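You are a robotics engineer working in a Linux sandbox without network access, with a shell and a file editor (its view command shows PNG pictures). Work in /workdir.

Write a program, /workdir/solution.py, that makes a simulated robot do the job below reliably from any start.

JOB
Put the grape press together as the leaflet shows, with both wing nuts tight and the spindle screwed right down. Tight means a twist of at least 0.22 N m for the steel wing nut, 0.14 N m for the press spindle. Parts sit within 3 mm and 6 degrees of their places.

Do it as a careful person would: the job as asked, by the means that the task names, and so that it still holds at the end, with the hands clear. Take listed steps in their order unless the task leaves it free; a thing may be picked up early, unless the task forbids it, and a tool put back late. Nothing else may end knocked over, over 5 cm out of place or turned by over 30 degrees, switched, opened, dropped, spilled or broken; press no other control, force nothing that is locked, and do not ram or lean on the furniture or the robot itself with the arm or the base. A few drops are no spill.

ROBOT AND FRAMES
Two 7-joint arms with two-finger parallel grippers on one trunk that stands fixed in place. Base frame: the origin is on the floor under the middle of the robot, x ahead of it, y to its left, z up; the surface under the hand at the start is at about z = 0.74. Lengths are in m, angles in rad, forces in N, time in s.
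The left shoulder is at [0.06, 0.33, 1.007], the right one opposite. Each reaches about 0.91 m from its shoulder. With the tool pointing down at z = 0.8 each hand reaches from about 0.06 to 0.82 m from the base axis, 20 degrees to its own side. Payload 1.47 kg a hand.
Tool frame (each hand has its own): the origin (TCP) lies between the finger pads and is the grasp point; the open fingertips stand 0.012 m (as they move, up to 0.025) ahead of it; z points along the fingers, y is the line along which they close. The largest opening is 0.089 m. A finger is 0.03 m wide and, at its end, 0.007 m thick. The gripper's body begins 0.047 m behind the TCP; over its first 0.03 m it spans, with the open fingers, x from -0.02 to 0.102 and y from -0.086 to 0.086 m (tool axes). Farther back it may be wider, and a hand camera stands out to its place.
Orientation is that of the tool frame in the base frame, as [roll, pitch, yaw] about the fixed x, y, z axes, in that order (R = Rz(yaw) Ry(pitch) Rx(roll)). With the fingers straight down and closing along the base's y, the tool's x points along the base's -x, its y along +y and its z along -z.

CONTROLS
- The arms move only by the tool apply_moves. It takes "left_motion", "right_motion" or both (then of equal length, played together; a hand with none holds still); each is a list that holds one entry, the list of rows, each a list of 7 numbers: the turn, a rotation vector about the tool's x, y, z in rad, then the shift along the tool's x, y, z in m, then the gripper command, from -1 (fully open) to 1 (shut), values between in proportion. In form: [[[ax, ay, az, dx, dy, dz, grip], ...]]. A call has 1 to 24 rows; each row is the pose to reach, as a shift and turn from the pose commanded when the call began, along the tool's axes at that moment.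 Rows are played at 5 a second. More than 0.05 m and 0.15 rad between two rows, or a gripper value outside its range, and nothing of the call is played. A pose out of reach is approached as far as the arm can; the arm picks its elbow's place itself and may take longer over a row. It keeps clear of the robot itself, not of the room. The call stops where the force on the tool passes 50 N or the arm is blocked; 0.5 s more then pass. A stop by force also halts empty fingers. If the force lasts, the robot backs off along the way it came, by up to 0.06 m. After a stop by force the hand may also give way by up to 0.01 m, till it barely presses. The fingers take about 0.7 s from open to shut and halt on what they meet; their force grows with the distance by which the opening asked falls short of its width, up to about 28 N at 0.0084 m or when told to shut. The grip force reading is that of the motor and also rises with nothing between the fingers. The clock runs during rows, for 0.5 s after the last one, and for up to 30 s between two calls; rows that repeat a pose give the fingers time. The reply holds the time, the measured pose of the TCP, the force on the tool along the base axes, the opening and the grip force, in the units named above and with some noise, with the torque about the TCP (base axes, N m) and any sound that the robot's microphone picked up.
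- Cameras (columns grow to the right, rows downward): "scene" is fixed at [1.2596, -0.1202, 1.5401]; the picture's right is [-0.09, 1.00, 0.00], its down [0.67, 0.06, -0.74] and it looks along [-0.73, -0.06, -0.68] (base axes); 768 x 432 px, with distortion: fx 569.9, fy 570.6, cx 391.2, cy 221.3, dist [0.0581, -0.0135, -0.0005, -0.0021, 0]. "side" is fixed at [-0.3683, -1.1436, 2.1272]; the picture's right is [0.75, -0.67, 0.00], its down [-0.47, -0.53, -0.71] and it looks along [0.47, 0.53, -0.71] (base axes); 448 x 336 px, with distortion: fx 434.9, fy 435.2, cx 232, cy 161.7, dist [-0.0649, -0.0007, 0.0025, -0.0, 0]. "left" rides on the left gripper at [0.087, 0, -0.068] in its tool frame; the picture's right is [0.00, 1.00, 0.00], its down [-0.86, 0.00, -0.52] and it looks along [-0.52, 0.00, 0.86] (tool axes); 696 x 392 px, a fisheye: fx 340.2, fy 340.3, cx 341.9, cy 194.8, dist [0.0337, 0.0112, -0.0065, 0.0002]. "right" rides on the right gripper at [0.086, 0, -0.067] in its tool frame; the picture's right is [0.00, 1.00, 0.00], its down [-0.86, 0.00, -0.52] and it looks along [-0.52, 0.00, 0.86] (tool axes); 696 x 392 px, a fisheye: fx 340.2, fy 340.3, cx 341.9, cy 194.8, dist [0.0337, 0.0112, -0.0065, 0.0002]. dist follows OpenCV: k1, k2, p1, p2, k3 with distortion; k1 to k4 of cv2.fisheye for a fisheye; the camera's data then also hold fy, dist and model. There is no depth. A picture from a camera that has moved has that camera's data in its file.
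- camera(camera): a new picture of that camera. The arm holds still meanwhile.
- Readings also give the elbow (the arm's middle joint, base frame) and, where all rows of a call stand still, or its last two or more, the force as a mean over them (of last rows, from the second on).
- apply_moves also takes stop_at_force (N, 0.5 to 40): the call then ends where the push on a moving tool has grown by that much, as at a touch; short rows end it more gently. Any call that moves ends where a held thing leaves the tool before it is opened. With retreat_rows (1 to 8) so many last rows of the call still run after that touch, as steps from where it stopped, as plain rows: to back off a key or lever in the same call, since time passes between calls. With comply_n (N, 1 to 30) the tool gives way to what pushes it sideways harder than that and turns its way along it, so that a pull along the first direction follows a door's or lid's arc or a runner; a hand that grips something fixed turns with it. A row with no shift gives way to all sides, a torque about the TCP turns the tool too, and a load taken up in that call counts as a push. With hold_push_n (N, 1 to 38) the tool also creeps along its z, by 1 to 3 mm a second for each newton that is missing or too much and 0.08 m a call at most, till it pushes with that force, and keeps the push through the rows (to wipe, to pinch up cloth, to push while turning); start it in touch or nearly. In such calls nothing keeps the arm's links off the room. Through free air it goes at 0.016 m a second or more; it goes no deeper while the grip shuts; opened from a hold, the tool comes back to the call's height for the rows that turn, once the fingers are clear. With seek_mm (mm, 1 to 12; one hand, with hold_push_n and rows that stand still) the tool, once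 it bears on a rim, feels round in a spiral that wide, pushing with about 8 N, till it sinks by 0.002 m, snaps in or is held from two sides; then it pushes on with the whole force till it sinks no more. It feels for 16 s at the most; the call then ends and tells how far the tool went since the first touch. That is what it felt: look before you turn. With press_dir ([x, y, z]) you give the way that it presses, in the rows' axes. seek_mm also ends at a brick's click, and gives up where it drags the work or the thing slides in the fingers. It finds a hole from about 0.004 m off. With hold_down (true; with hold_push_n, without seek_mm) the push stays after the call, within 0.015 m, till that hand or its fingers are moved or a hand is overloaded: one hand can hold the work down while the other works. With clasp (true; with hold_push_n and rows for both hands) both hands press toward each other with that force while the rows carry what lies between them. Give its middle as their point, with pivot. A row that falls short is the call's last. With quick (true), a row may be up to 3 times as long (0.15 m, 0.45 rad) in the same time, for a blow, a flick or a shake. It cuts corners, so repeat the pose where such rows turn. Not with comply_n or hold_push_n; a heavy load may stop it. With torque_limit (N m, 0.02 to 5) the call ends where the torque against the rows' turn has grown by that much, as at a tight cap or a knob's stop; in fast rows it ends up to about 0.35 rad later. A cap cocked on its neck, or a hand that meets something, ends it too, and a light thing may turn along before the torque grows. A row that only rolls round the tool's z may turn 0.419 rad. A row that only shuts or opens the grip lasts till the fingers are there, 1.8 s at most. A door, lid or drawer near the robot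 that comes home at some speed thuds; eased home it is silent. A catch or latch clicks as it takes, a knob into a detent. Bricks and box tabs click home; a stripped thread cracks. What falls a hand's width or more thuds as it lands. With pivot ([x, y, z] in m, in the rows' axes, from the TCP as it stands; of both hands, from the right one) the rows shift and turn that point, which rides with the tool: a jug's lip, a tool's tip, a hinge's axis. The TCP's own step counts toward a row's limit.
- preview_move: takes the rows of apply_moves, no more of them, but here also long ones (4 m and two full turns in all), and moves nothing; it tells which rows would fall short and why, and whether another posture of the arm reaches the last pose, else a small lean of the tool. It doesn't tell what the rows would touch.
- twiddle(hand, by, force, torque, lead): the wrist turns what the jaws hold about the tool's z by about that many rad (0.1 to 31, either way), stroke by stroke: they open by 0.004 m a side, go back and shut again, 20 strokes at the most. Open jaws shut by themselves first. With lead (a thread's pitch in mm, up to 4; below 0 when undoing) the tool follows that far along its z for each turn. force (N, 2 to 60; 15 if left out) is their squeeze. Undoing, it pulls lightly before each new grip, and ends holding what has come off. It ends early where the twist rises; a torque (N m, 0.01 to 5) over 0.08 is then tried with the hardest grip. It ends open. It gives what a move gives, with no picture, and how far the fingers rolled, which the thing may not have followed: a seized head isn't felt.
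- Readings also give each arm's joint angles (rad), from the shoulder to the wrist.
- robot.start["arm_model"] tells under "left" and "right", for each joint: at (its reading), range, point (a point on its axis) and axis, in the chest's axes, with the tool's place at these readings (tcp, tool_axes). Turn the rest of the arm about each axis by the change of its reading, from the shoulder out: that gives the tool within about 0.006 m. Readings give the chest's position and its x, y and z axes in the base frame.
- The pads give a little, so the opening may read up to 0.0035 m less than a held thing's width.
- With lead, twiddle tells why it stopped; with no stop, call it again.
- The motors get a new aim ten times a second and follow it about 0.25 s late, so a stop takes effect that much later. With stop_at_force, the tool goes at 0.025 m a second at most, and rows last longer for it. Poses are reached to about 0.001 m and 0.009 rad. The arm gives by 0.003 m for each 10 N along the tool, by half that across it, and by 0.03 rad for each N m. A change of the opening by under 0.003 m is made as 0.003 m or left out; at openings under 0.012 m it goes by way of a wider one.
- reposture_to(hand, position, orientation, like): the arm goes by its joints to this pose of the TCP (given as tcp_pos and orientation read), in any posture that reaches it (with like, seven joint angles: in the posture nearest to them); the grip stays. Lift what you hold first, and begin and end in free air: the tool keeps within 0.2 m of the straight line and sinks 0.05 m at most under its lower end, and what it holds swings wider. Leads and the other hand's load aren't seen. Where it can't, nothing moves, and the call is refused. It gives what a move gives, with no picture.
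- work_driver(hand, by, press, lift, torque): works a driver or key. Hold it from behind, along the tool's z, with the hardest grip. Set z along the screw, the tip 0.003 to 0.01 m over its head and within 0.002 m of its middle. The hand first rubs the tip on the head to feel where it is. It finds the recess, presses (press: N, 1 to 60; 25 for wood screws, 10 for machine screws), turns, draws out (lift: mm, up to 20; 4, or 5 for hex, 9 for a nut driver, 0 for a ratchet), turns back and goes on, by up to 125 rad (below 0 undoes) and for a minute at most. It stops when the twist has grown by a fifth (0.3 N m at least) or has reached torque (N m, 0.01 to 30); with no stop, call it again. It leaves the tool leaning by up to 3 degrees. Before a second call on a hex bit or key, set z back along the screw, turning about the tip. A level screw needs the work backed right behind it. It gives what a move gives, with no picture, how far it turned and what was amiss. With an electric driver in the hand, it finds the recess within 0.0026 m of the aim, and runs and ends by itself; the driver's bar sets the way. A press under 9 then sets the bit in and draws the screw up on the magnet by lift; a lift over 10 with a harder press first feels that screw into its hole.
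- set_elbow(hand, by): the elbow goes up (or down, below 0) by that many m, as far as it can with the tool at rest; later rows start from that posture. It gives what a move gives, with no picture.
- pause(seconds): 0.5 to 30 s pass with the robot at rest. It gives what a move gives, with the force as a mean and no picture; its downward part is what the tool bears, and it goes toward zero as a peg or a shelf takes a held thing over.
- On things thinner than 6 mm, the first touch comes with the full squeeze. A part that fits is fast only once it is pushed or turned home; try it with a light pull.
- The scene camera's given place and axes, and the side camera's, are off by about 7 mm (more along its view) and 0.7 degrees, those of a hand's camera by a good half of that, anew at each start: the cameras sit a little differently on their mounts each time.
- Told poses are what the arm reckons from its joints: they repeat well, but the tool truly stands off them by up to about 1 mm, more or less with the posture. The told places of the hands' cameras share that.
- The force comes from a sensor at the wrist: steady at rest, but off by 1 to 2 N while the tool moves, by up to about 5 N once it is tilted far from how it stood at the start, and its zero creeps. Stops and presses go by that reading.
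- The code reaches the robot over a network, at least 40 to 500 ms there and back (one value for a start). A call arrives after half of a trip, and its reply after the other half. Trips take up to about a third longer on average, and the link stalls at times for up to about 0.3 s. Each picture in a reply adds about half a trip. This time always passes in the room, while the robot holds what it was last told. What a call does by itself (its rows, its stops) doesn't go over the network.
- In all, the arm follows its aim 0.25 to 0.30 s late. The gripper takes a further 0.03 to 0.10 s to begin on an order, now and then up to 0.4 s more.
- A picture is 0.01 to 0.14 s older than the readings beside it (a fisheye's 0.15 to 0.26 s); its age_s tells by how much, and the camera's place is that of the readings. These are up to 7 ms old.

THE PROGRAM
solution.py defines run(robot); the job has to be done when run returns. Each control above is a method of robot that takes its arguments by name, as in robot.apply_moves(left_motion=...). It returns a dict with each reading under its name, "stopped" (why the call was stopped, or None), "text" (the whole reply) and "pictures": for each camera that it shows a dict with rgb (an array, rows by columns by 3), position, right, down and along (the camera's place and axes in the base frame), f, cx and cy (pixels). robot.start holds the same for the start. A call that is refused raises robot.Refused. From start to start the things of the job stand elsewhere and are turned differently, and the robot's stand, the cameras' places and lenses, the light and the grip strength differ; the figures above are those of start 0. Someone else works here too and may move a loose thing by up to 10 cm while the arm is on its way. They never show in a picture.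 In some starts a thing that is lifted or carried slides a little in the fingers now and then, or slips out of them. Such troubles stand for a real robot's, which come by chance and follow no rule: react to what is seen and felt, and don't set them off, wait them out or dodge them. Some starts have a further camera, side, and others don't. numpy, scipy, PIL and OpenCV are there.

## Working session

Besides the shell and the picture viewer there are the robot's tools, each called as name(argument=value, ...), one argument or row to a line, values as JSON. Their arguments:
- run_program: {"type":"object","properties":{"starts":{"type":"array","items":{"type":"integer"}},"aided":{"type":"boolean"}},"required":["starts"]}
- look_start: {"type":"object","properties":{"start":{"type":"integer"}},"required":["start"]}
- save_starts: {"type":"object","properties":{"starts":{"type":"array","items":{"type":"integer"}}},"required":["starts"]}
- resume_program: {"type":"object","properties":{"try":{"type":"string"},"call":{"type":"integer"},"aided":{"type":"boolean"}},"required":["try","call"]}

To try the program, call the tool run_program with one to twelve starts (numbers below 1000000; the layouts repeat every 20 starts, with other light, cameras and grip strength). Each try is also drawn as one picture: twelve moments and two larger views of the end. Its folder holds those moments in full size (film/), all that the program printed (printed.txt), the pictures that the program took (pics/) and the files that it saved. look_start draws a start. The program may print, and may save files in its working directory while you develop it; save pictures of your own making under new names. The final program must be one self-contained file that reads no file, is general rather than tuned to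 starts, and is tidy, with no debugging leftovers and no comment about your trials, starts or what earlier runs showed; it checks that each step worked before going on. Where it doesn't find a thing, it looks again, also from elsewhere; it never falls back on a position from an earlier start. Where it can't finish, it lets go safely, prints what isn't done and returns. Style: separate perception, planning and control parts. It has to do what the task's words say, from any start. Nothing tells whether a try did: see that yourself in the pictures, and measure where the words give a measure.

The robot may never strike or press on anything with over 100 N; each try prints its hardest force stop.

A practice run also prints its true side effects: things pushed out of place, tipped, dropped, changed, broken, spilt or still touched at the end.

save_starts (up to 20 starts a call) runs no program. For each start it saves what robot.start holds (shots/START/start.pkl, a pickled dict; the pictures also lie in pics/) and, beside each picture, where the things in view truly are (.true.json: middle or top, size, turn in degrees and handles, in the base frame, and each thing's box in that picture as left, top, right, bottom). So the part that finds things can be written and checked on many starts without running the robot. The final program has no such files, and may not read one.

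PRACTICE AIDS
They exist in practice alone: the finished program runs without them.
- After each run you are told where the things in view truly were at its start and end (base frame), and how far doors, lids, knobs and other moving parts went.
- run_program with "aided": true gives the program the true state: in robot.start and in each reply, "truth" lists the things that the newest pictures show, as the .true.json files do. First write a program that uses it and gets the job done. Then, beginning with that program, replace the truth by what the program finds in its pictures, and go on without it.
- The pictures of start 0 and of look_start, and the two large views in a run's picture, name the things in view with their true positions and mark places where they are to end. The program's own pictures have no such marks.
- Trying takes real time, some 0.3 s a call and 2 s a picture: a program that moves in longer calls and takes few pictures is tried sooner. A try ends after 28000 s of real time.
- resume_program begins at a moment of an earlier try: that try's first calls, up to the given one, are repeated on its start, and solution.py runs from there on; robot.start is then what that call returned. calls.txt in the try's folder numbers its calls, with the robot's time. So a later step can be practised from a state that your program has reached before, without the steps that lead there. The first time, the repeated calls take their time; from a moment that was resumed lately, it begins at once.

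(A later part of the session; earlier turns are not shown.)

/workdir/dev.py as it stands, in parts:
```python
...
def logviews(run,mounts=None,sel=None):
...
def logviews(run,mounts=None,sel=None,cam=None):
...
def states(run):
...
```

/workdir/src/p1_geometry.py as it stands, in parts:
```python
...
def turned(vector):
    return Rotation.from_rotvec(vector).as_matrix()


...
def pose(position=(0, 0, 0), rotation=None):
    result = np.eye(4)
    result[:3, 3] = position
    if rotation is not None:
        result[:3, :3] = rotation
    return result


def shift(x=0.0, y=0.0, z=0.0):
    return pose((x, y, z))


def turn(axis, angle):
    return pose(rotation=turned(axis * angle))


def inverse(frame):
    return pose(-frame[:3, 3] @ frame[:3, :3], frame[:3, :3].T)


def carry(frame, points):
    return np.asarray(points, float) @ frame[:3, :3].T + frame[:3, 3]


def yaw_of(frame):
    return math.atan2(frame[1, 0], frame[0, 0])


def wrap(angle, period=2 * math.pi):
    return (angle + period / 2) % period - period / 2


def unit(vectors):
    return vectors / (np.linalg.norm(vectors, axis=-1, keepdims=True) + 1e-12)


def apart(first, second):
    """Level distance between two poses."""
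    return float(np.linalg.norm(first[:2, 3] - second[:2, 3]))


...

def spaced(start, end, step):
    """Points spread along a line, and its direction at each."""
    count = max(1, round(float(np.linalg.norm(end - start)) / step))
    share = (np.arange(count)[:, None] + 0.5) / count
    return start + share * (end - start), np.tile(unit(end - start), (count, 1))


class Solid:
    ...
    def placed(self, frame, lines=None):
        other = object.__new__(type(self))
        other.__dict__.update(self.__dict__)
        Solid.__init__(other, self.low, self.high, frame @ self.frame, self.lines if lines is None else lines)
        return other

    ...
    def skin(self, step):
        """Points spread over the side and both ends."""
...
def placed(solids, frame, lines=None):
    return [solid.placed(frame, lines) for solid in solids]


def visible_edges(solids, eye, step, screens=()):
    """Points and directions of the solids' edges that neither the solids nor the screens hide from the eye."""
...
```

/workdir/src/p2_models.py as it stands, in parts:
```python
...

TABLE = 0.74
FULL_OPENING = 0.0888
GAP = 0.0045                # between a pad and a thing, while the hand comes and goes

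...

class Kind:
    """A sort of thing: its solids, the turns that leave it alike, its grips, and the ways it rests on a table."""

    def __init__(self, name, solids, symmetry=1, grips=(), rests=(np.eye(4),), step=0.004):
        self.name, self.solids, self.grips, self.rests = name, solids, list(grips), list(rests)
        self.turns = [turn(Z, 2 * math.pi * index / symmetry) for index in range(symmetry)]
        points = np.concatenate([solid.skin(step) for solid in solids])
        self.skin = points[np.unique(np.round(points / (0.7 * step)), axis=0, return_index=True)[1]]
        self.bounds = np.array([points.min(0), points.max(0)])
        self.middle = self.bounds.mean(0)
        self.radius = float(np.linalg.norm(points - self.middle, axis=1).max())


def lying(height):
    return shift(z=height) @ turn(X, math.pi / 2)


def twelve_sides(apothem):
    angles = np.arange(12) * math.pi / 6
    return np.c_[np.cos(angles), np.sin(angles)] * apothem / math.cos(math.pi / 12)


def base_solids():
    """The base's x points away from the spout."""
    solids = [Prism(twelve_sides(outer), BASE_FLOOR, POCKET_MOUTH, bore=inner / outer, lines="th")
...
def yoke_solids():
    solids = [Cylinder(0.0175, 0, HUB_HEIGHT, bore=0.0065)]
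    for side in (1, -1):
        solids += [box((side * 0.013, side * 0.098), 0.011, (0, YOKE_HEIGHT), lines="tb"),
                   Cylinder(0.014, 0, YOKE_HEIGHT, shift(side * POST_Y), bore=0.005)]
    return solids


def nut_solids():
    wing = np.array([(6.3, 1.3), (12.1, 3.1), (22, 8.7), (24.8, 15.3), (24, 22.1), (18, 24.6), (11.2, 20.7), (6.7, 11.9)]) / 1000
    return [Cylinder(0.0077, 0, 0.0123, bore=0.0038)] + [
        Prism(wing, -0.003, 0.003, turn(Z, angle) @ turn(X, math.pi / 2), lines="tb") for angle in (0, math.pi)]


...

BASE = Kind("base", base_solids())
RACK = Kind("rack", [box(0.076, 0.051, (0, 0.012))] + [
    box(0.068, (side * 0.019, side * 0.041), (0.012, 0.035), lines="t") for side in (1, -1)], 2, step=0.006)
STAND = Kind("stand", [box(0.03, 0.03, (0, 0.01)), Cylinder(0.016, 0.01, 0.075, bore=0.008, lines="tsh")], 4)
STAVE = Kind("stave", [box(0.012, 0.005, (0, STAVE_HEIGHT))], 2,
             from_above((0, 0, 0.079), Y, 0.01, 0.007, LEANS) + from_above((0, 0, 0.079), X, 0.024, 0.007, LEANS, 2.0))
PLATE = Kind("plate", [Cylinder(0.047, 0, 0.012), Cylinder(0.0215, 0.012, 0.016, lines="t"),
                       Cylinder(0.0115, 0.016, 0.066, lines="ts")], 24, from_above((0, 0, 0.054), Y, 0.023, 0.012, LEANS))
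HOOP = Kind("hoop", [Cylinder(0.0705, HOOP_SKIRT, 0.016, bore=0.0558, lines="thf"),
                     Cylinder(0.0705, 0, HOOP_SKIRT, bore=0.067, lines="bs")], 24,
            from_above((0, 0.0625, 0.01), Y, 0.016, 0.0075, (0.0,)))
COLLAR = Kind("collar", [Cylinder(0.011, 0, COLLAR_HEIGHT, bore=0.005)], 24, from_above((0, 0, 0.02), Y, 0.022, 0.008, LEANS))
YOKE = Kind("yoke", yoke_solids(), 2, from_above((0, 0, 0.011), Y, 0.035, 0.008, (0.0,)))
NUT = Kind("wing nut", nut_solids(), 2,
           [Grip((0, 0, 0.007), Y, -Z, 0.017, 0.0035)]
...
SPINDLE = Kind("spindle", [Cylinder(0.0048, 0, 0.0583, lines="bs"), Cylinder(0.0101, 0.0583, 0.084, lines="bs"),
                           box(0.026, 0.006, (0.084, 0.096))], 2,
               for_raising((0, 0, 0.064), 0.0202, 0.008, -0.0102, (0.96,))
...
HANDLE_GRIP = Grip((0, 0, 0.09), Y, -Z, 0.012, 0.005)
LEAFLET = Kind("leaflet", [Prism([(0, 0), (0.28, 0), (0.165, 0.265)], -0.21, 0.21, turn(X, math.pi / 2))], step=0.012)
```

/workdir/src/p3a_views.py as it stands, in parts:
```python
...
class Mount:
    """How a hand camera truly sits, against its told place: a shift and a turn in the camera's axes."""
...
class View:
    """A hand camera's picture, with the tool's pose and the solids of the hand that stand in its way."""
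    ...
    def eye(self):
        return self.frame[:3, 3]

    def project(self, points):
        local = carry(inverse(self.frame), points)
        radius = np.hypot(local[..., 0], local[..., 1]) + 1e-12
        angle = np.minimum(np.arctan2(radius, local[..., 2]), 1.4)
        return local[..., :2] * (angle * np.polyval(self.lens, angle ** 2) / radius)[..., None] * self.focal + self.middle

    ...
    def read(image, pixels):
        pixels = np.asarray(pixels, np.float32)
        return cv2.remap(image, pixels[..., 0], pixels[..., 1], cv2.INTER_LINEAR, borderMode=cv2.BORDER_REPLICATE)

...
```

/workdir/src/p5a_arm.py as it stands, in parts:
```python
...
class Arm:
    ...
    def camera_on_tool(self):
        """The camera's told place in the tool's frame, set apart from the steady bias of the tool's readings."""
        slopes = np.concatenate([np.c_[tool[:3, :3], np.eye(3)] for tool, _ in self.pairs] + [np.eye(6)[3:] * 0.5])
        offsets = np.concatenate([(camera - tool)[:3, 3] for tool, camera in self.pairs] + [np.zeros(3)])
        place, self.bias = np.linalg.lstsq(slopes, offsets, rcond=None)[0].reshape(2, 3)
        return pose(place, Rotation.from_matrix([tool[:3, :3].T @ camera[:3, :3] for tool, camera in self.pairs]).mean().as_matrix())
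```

View /workdir/v/a.png

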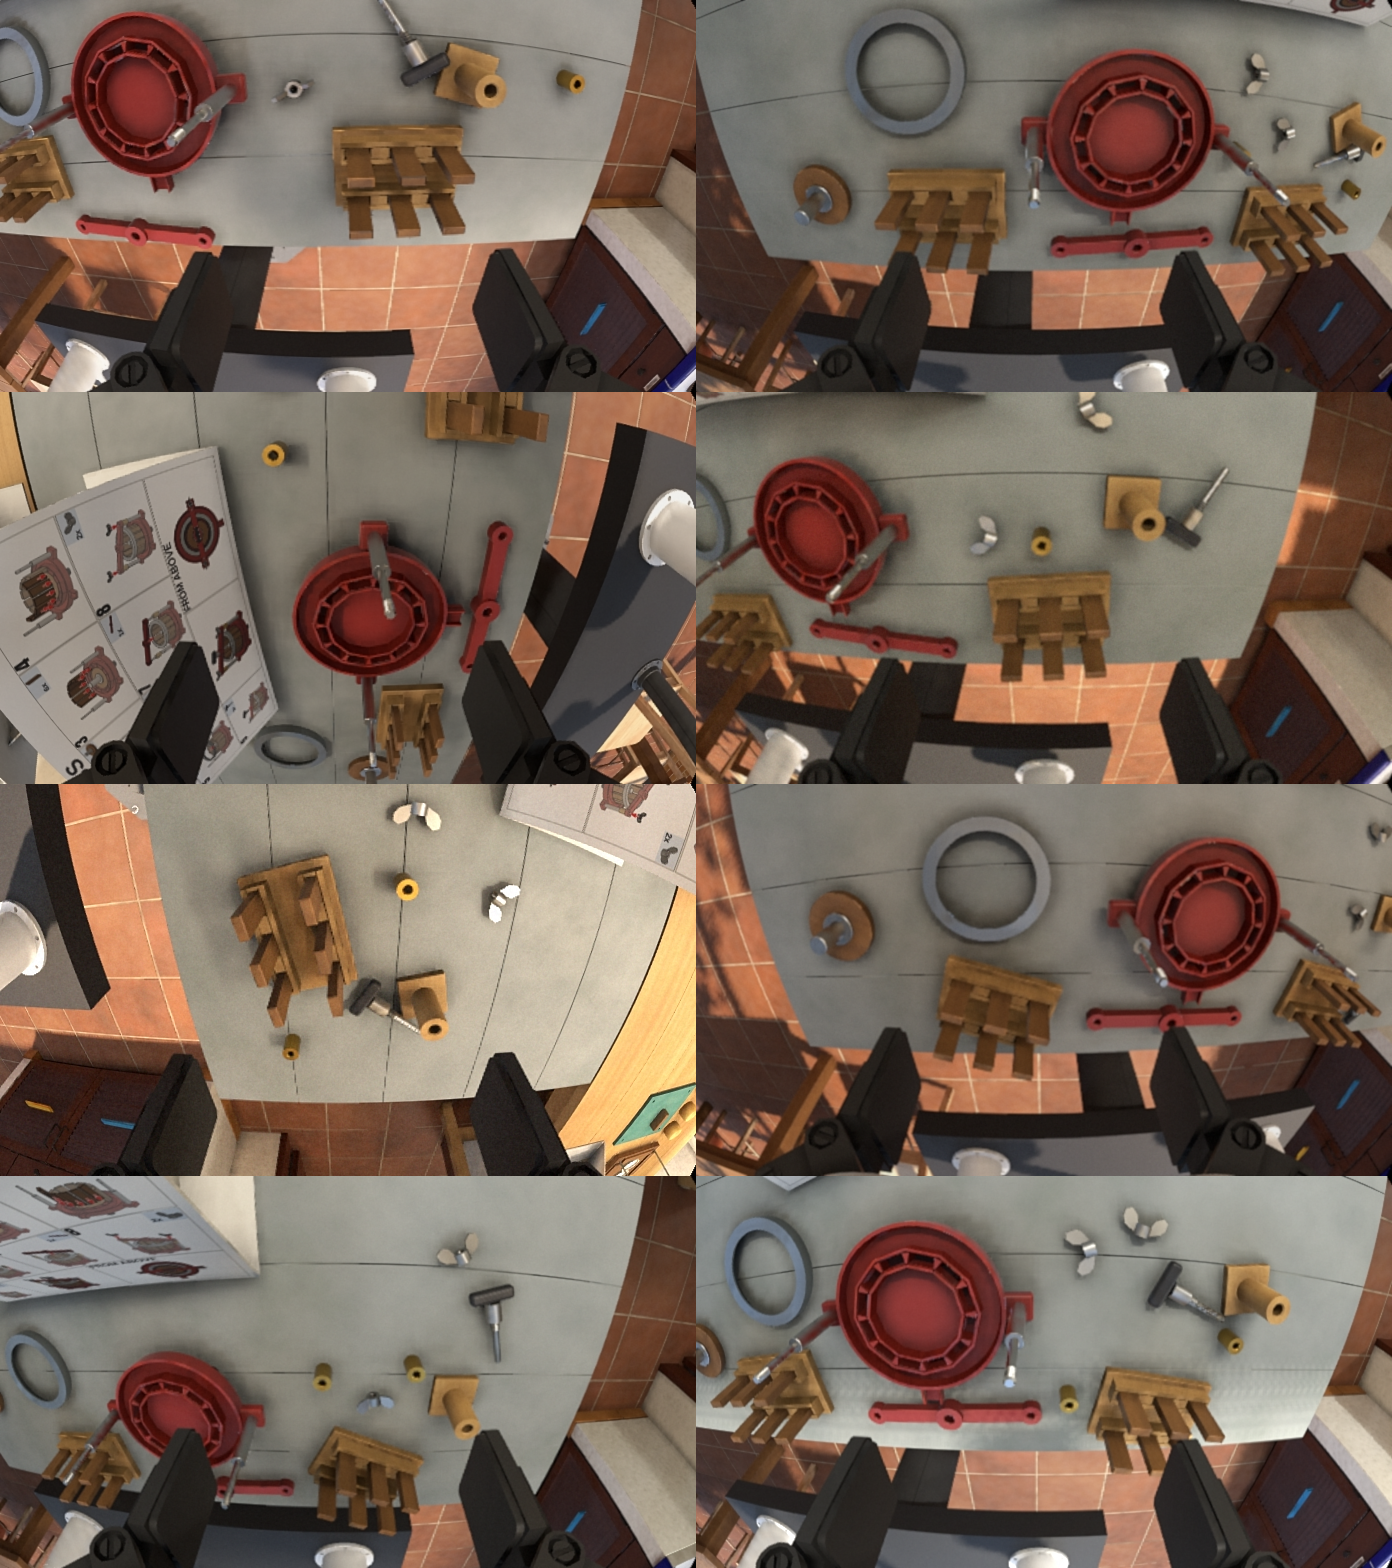

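```bash
cd /workdir; python3 - <<'E'
s=open('src/p2_models.py').read()
i=s.index("class Kind:"); j=s.index("def lying(")
s=s[:i]+'''class Kind:
    """A sort of thing: its solids and hue, the turns that leave it alike, its grips, and the ways it rests on a table."""

    def __init__(self, name, solids, hue, symmetry=1, grips=(), rests=(np.eye(4),), step=0.004):
        self.name, self.solids, self.hue, self.step = name, solids, hue, step
        self.grips, self.rests = list(grips), list(rests)
        self.turns = [turn(Z, 2 * math.pi * index / symmetry) for index in range(symmetry)]
        points = np.concatenate([solid.skin(step) for solid in solids])
        self.skin = points[np.unique(np.round(points / (0.7 * step)), axis=0, return_index=True)[1]]
        self.bounds = np.array([points.min(0), points.max(0)])
        self.middle = self.bounds.mean(0)
        self.radius = float(np.linalg.norm(points - self.middle, axis=1).max())
        self.sketches = {}

    def sketch(self, eye):
        """Some points on the edges that show from about this eye, and their directions."""
        key = tuple(np.round(5 * unit(eye - self.middle)))
        if key not in self.sketches:
            points, along, _ = visible_edges(self.solids, self.middle + 0.3 * unit(np.array(key)), self.step * 0.75)
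            self.sketches[key] = few(points, 40 + int(400 * self.radius)), few(along, 40 + int(400 * self.radius))
        return self.sketches[key]


'''+s[j:]
s=s.replace('''TABLE = 0.74
''','''TABLE = 0.74
GREY, WARM, RED = range(3)
''')
s=s.replace('base_solids())','base_solids(), RED)').replace('for side in (1, -1)], 2, step=0.006)','for side in (1, -1)], WARM, 2, step=0.006)')
s=s.replace('lines="tsh")], 4)','lines="tsh")], WARM, 4)').replace('STAVE_HEIGHT))], 2,','STAVE_HEIGHT))], WARM, 2,').replace('lines="ts")], 24,','lines="ts")], WARM, 24,')
s=s.replace('lines="bs")], 24,','lines="bs")], GREY, 24,').replace('bore=0.005)], 24,','bore=0.005)], WARM, 24,').replace('yoke_solids(), 2,','yoke_solids(), RED, 2,')
s=s.replace('nut_solids(), 2,','nut_solids(), GREY, 2,').replace('(0.084, 0.096))], 2,','(0.084, 0.096))], GREY, 2,').replace('math.pi / 2))], step=0.012)','math.pi / 2))], GREY, step=0.012)')
open('src/p2_models.py','w').write(s)
s=open('src/p1_geometry.py').read()
s=s.replace('''def spaced(''','''def few(items, count):
    """So many of the items, evenly picked."""
    return items[np.linspace(0, len(items) - 1, count).round().astype(int)]


def spaced(''')
open('src/p1_geometry.py','w').write(s)
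E
cat > src/p3b_search.py <<'E'


# ======================================================================================================================
# Perception: searching the pictures for a thing
# ======================================================================================================================

BINS = 8                    # edges are sorted by their direction
UNKNOWN = 0.3               # what a point counts for that a picture cannot tell about


def disc(radius):
    return cv2.getStructuringElement(cv2.MORPH_ELLIPSE, (2 * radius + 1,) * 2)


def direction_bins(view, points, along):
    pixels = view.project(np.stack([points, points + 1e-4 * along]))
    way = pixels[1] - pixels[0]
    return pixels[0], np.round(np.arctan2(way[:, 1], way[:, 0]) * BINS / math.pi).astype(int) % BINS


def thin_edges(tone):
    """For each pixel, the strength of the edge that runs through it, and that edge's direction."""
    bright = tone.mean(-1, keepdims=True)
    layers = np.concatenate([bright, 1.7 * (tone - bright)], -1)
    dx, dy = (cv2.Sobel(layers, cv2.CV_32F, *order, scale=0.25) for order in ((1, 0), (0, 1)))
    xx, yy, xy = (np.sum(a * b, -1) for a, b in ((dx, dx), (dy, dy), (dx, dy)))
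    contrast, across = np.sqrt((xx + yy + np.hypot(xx - yy, 2 * xy)) / 2), np.arctan2(2 * xy, xx - yy) / 2
    grid = np.moveaxis(np.indices(contrast.shape)[::-1], 0, -1)
    step = np.stack([np.cos(across), np.sin(across)], -1)
    ridge = (contrast >= View.read(contrast, grid + step)) & (contrast >= View.read(contrast, grid - step))
    noise = 2 * np.percentile(contrast, 30)
    return ridge * np.clip((contrast - noise) / (contrast + 0.06), 0, 1), across + math.pi / 2


class Clues:
    """What a view shows beyond the known things: edges by direction, hues, and how far it sees freely."""

    def __init__(self, view, things):
        self.view, self.spreads = view, {}
        self.depth = np.full(view.size[::-1], 9.0, np.float32)
        self.cover(np.concatenate([solid.skin(0.003) for solid in view.screens]), 0.003)
        for thing in things:
            self.cover(carry(thing.frame, thing.kind.skin), thing.kind.step)
        self.depth[~view.inside(np.moveaxis(np.indices(self.depth.shape)[::-1], 0, -1))] = 0
        explained = np.zeros((BINS, *self.depth.shape), np.uint8)
        for thing in things:
            if view.inside(view.project(carry(thing.frame, few(thing.kind.skin, 20)))).any():
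                points, along, _ = visible_edges(placed(thing.kind.solids, thing.frame), view.eye, 0.002)
                pixels, bins = direction_bins(view, points, along)
                seen = self.sees(points, pixels, 0.012)
                explained[(bins[seen], *pixels[seen].round().astype(int).T[::-1])] = 1
        strength, direction = thin_edges(view.tone)
        self.edges = []
        for index in range(BINS):
            known = cv2.dilate(explained[[index - 1, index, (index + 1) % BINS]].max(0), disc(2))
            edges = strength * np.maximum(np.cos(2 * (direction - index * math.pi / BINS)), 0)
            self.edges.append(np.where(known, np.minimum(edges, UNKNOWN), edges).astype(np.float32))
        red, green, blue = np.moveaxis(cv2.GaussianBlur(view.tone, (0, 0), 1), -1, 0)
        ruddy = np.clip((red - 1.5 * green + 0.5 * blue - 0.2) / 0.2, 0, 1)
        tinted = np.clip((red - blue - 0.3) / 0.25, 0, 1)
        self.hues = [1 - tinted, tinted * (1 - ruddy), tinted * ruddy]

    def cover(self, points, step):
        """Enters a surface, given by points so far apart, into the depth map."""
        pixels, depth = self.view.project(points), np.linalg.norm(points - self.view.eye, axis=1)
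        inside = self.view.inside(pixels, 0)
        if inside.any():
            layer = np.full_like(self.depth, 9.0)
            np.minimum.at(layer, tuple(pixels[inside].round().astype(int).T[::-1]), depth[inside])
            radius = math.ceil(0.6 * step * self.view.focal[0] / np.median(depth[inside]))
            self.depth = np.minimum(self.depth, cv2.erode(layer, np.ones((2 * radius + 1,) * 2, np.uint8)))

    def indices(self, pixels):
        pixels = np.clip(pixels.round().astype(np.int32), 0, self.view.size - 1)
        return pixels[..., 1] * self.view.size[0] + pixels[..., 0]

    def sees(self, points, pixels, slack=0.006):
        return np.linalg.norm(points - self.view.eye, axis=-1) < self.depth.ravel()[self.indices(pixels)] + slack

    def layers(self, radius):
        """For each pixel, the edges spread by so many pixels, and then the hues."""
        if radius not in self.spreads:
            edges = [cv2.blur(cv2.dilate(layer, disc(radius)), (radius // 2 * 2 + 1,) * 2) for layer in self.edges]
            self.spreads[radius] = (100 * np.stack(edges + self.hues, -1)).astype(np.uint8).reshape(-1, BINS + 3)
        return self.spreads[radius]

    def sample(self, points, radius):
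        pixels = self.view.project(points)
        values = self.layers(radius)[self.indices(pixels)]
        values[~self.sees(points, pixels)] = 100 * UNKNOWN
        return values

    def worth(self, points):
        """How well the view shows these points."""
        return float(np.mean(self.sees(points, self.view.project(points)) / np.linalg.norm(points - self.view.eye, axis=1) ** 2))


def best_clues(clues, points, count):
    ranked = sorted(((entry.worth(points), index) for index, entry in enumerate(clues)), reverse=True)[:count]
    return [clues[index] for worth, index in ranked if worth > 0.25 * ranked[0][0]]


def resting(kind, rotation):
    """The pose, so turned, in which the thing's middle is over the origin and its lowest point on the table."""
    middle = rotation @ kind.middle
    return pose((-middle[0], -middle[1], TABLE - (kind.skin @ rotation[2]).min()), rotation)


def match(kind, clues, centre, half, cell, rotations, rises=(0.0, 0.0)):
    """For each rotation, the best pose within half of centre and between the rises over the table, with its score."""
    frames = [shift(*centre[:2], rises[0]) @ resting(kind, rotation) for rotation in rotations]
    core = few(kind.skin, 30)
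    core = core + 0.002 * unit(kind.middle - core)
    span = np.concatenate([carry(frame, kind.skin[::3]) for frame in frames])
    steps = np.array([round(half / cell)] * 2 + [0])
    window = 2 * steps + 1 + (0, 0, round((rises[1] - rises[0]) / cell))
    low = span.min(0) - 3 * cell
    shape = np.ceil((span.max(0) - low) / cell).astype(int) + 3 + window
    grid = (low + cell * (np.moveaxis(np.indices(shape[::-1])[::-1], 0, -1) - steps)).astype(np.float32)
    volumes = []
    for entry in clues:
        radius = max(1, round(0.75 * cell * entry.view.focal[0] / np.linalg.norm(span.mean(0) - entry.view.eye)))
        volume = np.ascontiguousarray(np.moveaxis(entry.sample(grid, radius), -1, 0))
        volumes.append(np.lib.stride_tricks.sliding_window_view(volume, tuple(window[::-1]), (1, 2, 3)))

    def mean(volume, channels, points):
        cells = np.round((points - low) / cell).astype(int)
        return volume[(channels, *cells.T[::-1])].sum(0, np.uint16) / np.float32(100 * len(points) * len(clues))

    found = []
    for frame in frames:
        score, back = 0, inverse(frame)
        for entry, volume in zip(clues, volumes):
            points, along = kind.sketch(carry(back, entry.view.eye))
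            points = carry(frame, points)
            score = score + 0.7 * mean(volume, direction_bins(entry.view, points, along @ frame[:3, :3].T)[1], points)
            score = score + 0.3 * mean(volume, BINS + kind.hue, carry(frame, core))
        best = np.unravel_index(score.argmax(), score.shape)
        found.append((float(score[best]), pose(cell * (best[::-1] - steps)) @ frame))
    return found
E
cat >> dev.py <<'E'
def survey(n,run='022'):
    "views by side, tool poses as the program would have them"
    M={'left':Mount(),'right':Mount()}; S=states(f'runs/{run}_start{n}')[0]; cam={}
    for h,d in zip(('left','right'),S['arms']):
        a=object.__new__(Arm); a.pairs=d['pairs']; cam[h]=a.camera_on_tool()
    V=[v for v in logviews(f'runs/{run}_start{n}',M,None,cam) if 0<v.call<=S['call']]
    return M,V
E
cat > t13.py <<'E'
from dev import *
for n in map(int,sys.argv[1:]):
    M,V=survey(n); t=time.time(); C=[Clues(v,[]) for v in V]; t1=time.time()
    out=[]
    for x in np.arange(0.36,0.85,0.16):
        for y in np.arange(-0.56,0.5,0.16):
            pts=np.array([(x+a,y+b,TABLE+0.02) for a in (-.08,0,.08) for b in (-.08,0,.08)])
            cs=best_clues(C,pts,4)
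            if max(c.sample(np.array([(x+a,y+b,TABLE+0.02) for a in np.linspace(-.08,.08,9) for b in np.linspace(-.08,.08,9)]),1)[:,BINS+RED].mean() for c in cs)<10: continue
            out+=match(BASE,cs,(x,y),0.08,0.006,[turned(Z*a) for a in np.arange(0,2*math.pi,0.08)])
    out.sort(key=lambda e:-e[0]); b=out[0][1]
    other=[e for e in out if apart(e[1],b)>0.03][:1]; flip=[e for e in out if abs(wrap(yaw_of(e[1])-yaw_of(b)))>0.4][:1]
    print(n,'%.1f %.1f'%(t1-t,time.time()-t1),[(round(s,2),f[:2,3].round(3),round(yaw_of(f),2)) for s,f in out[:1]+other+flip])
E
python3 t13.py 0 1 2 3 4 5 6 7 8 9 10 11
```

```text
0 1.0 4.6 [(0.73, array([ 0.574, -0.204]), 3.12), (0.55, array([ 0.559, -0.17 ]), -1.8), (0.73, array([ 0.574, -0.204]), 0.0)]
1 0.9 2.6 [(0.78, array([ 0.674, -0.099]), -0.04), (0.4, array([ 0.689, -0.15 ]), 1.36), (0.76, array([ 0.674, -0.098]), 3.12)]
2 0.7 3.0 [(0.79, array([ 0.62 , -0.198]), 0.0), (0.51, array([ 0.587, -0.19 ]), -2.76), (0.78, array([ 0.62 , -0.204]), 3.12)]
3 0.7 2.7 [(0.77, array([ 0.52 , -0.198]), 0.0), (0.53, array([ 0.509, -0.169]), -1.96), (0.75, array([ 0.52 , -0.198]), 3.12)]
4 0.7 2.9 [(0.78, array([ 0.626, -0.198]), 0.0), (0.54, array([ 0.596, -0.204]), -1.72), (0.77, array([ 0.62 , -0.204]), 3.12)]
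5 0.7 2.6 [(0.78, array([ 0.626, -0.05 ]), 0.0), (0.58, array([ 0.596, -0.05 ]), 1.76), (0.78, array([ 0.626, -0.05 ]), 3.12)]
6 0.7 2.8 [(0.81, array([ 0.574, -0.05 ]), 0.0), (0.57, array([ 0.604, -0.044]), -1.4), (0.79, array([ 0.574, -0.05 ]), 3.12)]
7 0.7 2.6 [(0.82, array([0.626, 0.002]), 0.0), (0.55, array([0.596, 0.004]), 1.76), (0.8, array([0.626, 0.002]), 3.12)]
8 0.7 2.4 [(0.77, array([ 0.472, -0.153]), -0.04), (0.55, array([ 0.441, -0.152]), -1.32), (0.75, array([ 0.472, -0.158]), 3.12)]
9 0.7 2.1 [(0.82, array([ 0.472, -0.098]), 0.0), (0.55, array([ 0.443, -0.091]), -1.16), (0.81, array([ 0.472, -0.098]), 3.12)]
10 0.7 2.8 [(0.81, array([ 0.568, -0.152]), 3.12), (0.56, array([ 0.593, -0.17 ]), -2.44), (0.8, array([ 0.568, -0.152]), 0.0)]
11 0.7 2.6 [(0.78, array([ 0.626, -0.198]), 0.0), (0.57, array([ 0.596, -0.198]), 1.76), (0.77, array([ 0.626, -0.198]), 3.12)]
```

```bash
cd /workdir; ls; wc -l src/*.py; cat build.py; cat src/p0_head.py src/p1_geometry.py
```

```text
ba.py
build.py
dev.py
devtail.py
e1.py
e2.py
e3.py
e4.py
e5.py
e6.py
e7.py
e8.py
explore_lib.py
fake.py
last.sh
lib.py
pics
r6.py
runs
s0.py
shots
solution.py
src
start0
t1.py
t10.py
t11.py
t12.py
t13.py
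t2.py
t3.py
t4.py
t5.py
t6.py
t7.py
t8.py
t9.py
v
   11 src/p0_head.py
  230 src/p1_geometry.py
  170 src/p2_models.py
  148 src/p3a_views.py
  140 src/p3b_search.py
   64 src/p3c_scene.py
   86 src/p4a_kinematics.py
  218 src/p4b_planner.py
   77 src/p5a_arm.py
   90 src/p5b_handling.py
 1234 total
"""build.py: final; build.py [run:call] files...: dev build"""
import glob,sys,pickle
s=''.join(open(f).read() for f in sorted(glob.glob('src/p*.py')))
args=sys.argv[1:]
if args:
    s+=open('devtail.py').read()
    if ':' in args[0]:
        run,call=args.pop(0).split(':'); f=open(glob.glob(f'runs/{run}*/states.pkl')[0],'rb'); st=[]
        while True:
            try: st.append(pickle.load(f))
            except EOFError: break
        print('states at',[x['call'] for x in st]); x=st[-1] if call=='' else [x for x in st if x['call']==int(call)][-1]
        print('resume at call',x['call']); s+='STATE = %r\n'%x
    s+='\n'+''.join(open(f).read() for f in args)
open('solution.py','w').write(s); print(len(s.splitlines()),'lines')
"""Assembles the grape press in the leaflet's order: plate, staves, hoop, collars, yoke, wing nuts, spindle.

The file has five parts: geometry, models of the things, perception, planning and control; the job's steps come last.
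"""
import itertools
import math

import cv2
import numpy as np
from scipy.spatial import cKDTree
from scipy.spatial.transform import Rotation


# ======================================================================================================================
# Geometry: poses and simple solids
# ======================================================================================================================

X, Y, Z = np.eye(3)


def turned(vector):
    return Rotation.from_rotvec(vector).as_matrix()


def rotation_vector(matrix):
    return Rotation.from_matrix(matrix[:3, :3]).as_rotvec()


def pose(position=(0, 0, 0), rotation=None):
    result = np.eye(4)
    result[:3, 3] = position
    if rotation is not None:
        result[:3, :3] = rotation
    return result


def shift(x=0.0, y=0.0, z=0.0):
    return pose((x, y, z))


def turn(axis, angle):
    return pose(rotation=turned(axis * angle))


def inverse(frame):
    return pose(-frame[:3, 3] @ frame[:3, :3], frame[:3, :3].T)


def carry(frame, points):
    return np.asarray(points, float) @ frame[:3, :3].T + frame[:3, 3]


def yaw_of(frame):
    return math.atan2(frame[1, 0], frame[0, 0])


def wrap(angle, period=2 * math.pi):
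    return (angle + period / 2) % period - period / 2


def unit(vectors):
    return vectors / (np.linalg.norm(vectors, axis=-1, keepdims=True) + 1e-12)


def apart(first, second):
    """Level distance between two poses."""
    return float(np.linalg.norm(first[:2, 3] - second[:2, 3]))


def between(start, end, stride=0.04, twist=0.13):
    """Poses along the straight way from start (left out) to end."""
    offset, rotation = end[:3, 3] - start[:3, 3], rotation_vector(inverse(start) @ end)
    count = max(1, math.ceil(max(np.linalg.norm(offset) / stride, np.linalg.norm(rotation) / twist)))
    return [pose(start[:3, 3] + offset * share, start[:3, :3] @ turned(rotation * share))
            for share in np.arange(1, count + 1) / count]


def few(items, count):
    """So many of the items, evenly picked."""
    return items[np.linspace(0, len(items) - 1, count).round().astype(int)]


def spaced(start, end, step):
    """Points spread along a line, and its direction at each."""
    count = max(1, round(float(np.linalg.norm(end - start)) / step))
    share = (np.arange(count)[:, None] + 0.5) / count
    return start + share * (end - start), np.tile(unit(end - start), (count, 1))


class Solid:
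    """A convex outline drawn out along z from low to high, perhaps with a bore, placed by a frame.

    lines names the edges that show in pictures: t(op), b(ottom), s(ide), and the bore's top h(ole) and f(oot).
    """

    def __init__(self, low, high, frame, lines):
        self.low, self.high, self.lines = low, high, lines
        self.frame = np.eye(4) if frame is None else frame
        self.back = inverse(self.frame)

    def placed(self, frame, lines=None):
        other = object.__new__(type(self))
        other.__dict__.update(self.__dict__)
        Solid.__init__(other, self.low, self.high, frame @ self.frame, self.lines if lines is None else lines)
        return other

    def distance(self, points):
        """Signed distance of points from the surface."""
        local = carry(self.back, points)
        side = self.level_distance(local[..., :2])
        end = np.maximum(self.low - local[..., 2], local[..., 2] - self.high)
        return np.hypot(np.maximum(side, 0), np.maximum(end, 0)) + np.minimum(np.maximum(side, end), 0)

    def hides(self, points, eye):
        """Which of the points the solid hides from the eye."""
        start = carry(self.back, points)
        way = carry(self.back, eye) - start
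        way[np.abs(way) < 1e-9] = 1e-9
        ends = (np.array([self.low, self.high]) - start[:, 2:]) / way[:, 2:]
        enter, leave = self.level_span(start[:, :2], way[:, :2], False)
        enter = np.maximum(np.maximum(enter, ends.min(1)), 0)
        leave = np.minimum(np.minimum(leave, ends.max(1)), 1)
        hidden = leave > enter
        if self.bore:
            bore_enter, bore_leave = self.level_span(start[:, :2], way[:, :2], True)
            hidden &= (bore_enter > enter) | (bore_leave < leave)
        return hidden

    def skin(self, step):
        """Points spread over the side and both ends."""
        rim = self.rim(False, step)[0]
        if isinstance(self, Prism):
            rim = np.r_[rim, self.corners]
        middle = rim.mean(0)
        inner = self.rim(True, step)[0] if self.bore else middle[None]
        across = float(np.linalg.norm(rim - inner[0], axis=1).min())
        share = np.linalg.norm(inner - middle, axis=1).mean() / np.linalg.norm(rim - middle, axis=1).mean()
        face = np.concatenate([middle + (rim - middle) * scale for scale in np.linspace(share, 1, 2 + int(across / step / 1.5))])
        heights = np.linspace(self.low, self.high, 2 + int((self.high - self.low) / step))
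        return carry(self.frame, np.concatenate([rim + Z * height for height in heights[1:-1]]
                                                + [face + Z * self.low, face + Z * self.high]))

    def edges(self, eye, step):
        """Points on the edges that face the eye, their directions, and a way from each into the solid."""
        eye = carry(self.back, eye)
        found = [(np.zeros((0, 3)),) * 3]
        for letter, inner, height, up in (("t", False, self.high, 1), ("b", False, self.low, -1),
                                          ("h", True, self.high, 1), ("f", True, self.low, -1)):
            if letter in self.lines and (self.bore or not inner):
                points, along = self.rim(inner, step)
                points = points + Z * height
                outward = np.cross(along, Z) * (-1 if inner else 1)
                seen = (np.sum((eye - points) * outward, 1) > 0) | ((eye[2] - height) * up > 0)
                found.append((points[seen], along[seen], -outward[seen] - Z * up))
        if "s" in self.lines:
            for foot, inward in self.uprights(eye):
                points, along = spaced(foot + Z * self.low, foot + Z * self.high, step)
                found.append((points, along, np.tile(inward, (len(points), 1))))
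        points, along, inward = (np.concatenate(part) for part in zip(*found))
        return carry(self.frame, points), along @ self.back[:3, :3], inward @ self.back[:3, :3]


class Cylinder(Solid):
    def __init__(self, radius, low, high, frame=None, bore=0.0, lines="tbsh"):
        super().__init__(low, high, frame, lines)
        self.radius, self.bore = radius, bore

    def level_distance(self, points):
        radius = np.linalg.norm(points, axis=-1)
        return np.maximum(radius - self.radius, self.bore - radius) if self.bore else radius - self.radius

    def level_span(self, start, way, inner):
        square, mixed = np.sum(way * way, 1), np.sum(start * way, 1)
        root = mixed ** 2 - square * (np.sum(start * start, 1) - (self.bore if inner else self.radius) ** 2)
        half = np.where(root > 0, np.sqrt(np.abs(root)) / square, -1e9)
        return -mixed / square - half, -mixed / square + half

    def rim(self, inner, step):
        radius = self.bore if inner else self.radius
        angles = np.linspace(0, 2 * math.pi, max(12, round(2 * math.pi * radius / step)), endpoint=False)
        outward = np.stack([np.cos(angles), np.sin(angles), 0 * angles], 1)
        return outward * radius, np.cross(Z, outward)

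    def uprights(self, eye):
        distance = math.hypot(eye[0], eye[1])
        if distance <= self.radius:
            return []
        angles = math.atan2(eye[1], eye[0]) + np.array([1, -1]) * math.acos(self.radius / distance)
        return [(way * self.radius, -way) for way in np.stack([np.cos(angles), np.sin(angles), [0, 0]], 1)]


class Prism(Solid):
    """Its corners run anticlockwise; a bore is the same outline, scaled by that factor."""

    def __init__(self, corners, low, high, frame=None, bore=0.0, lines="tbsh"):
        super().__init__(low, high, frame, lines)
        self.corners, self.bore = np.c_[np.array(corners, float), np.zeros(len(corners))], bore
        self.normals = unit(np.cross(np.roll(self.corners, -1, 0) - self.corners, Z))[:, :2]
        self.offsets = np.sum(self.normals * self.corners[:, :2], 1)
        self.radius = float(np.linalg.norm(self.corners, axis=1).max())

    def level_distance(self, points):
        along = points @ self.normals.T
        outer = (along - self.offsets).max(-1)
        return np.maximum(outer, -(along - self.offsets * self.bore).max(-1)) if self.bore else outer

    def level_span(self, start, way, inner):
        rate = way @ self.normals.T
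        rate[np.abs(rate) < 1e-12] = 1e-12
        meets = (self.offsets * (self.bore if inner else 1) - start @ self.normals.T) / rate
        return np.where(rate < 0, meets, -1e9).max(1), np.where(rate > 0, meets, 1e9).min(1)

    def rim(self, inner, step):
        corners = self.corners * (self.bore if inner else 1)
        sides = [spaced(a, b, step) for a, b in zip(corners, np.roll(corners, -1, 0))]
        return tuple(np.concatenate(part) for part in zip(*sides))

    def uprights(self, eye):
        facing = self.normals @ eye[:2] > self.offsets
        inward = -unit(np.c_[self.normals + np.roll(self.normals, 1, 0), np.zeros(len(facing))])
        return [(self.corners[i], inward[i]) for i in np.flatnonzero(facing | np.roll(facing, 1))]


def box(xs, ys, zs, frame=None, lines="tbs"):
    (x0, x1), (y0, y1) = (sorted(span) if np.ndim(span) else (-span, span) for span in (xs, ys))
    return Prism([(x0, y0), (x1, y0), (x1, y1), (x0, y1)], zs[0], zs[1], frame, lines=lines)


def placed(solids, frame, lines=None):
    return [solid.placed(frame, lines) for solid in solids]


def visible_edges(solids, eye, step, screens=()):
    """Points and directions of the solids' edges that neither the solids nor the screens hide from the eye."""
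    parts = [solid.edges(eye, step) for solid in solids]
    owner = np.concatenate([np.full(len(part[0]), index) for index, part in enumerate(parts)])
    points, along, inward = (np.concatenate(part) for part in zip(*parts))
    probes, seen = points + 0.0002 * inward, np.ones(len(points), bool)
    for index, solid in enumerate(itertools.chain(solids, screens)):
        seen &= ~solid.hides(probes, eye) | (owner == index)
    return points[seen], along[seen], inward[seen]
```

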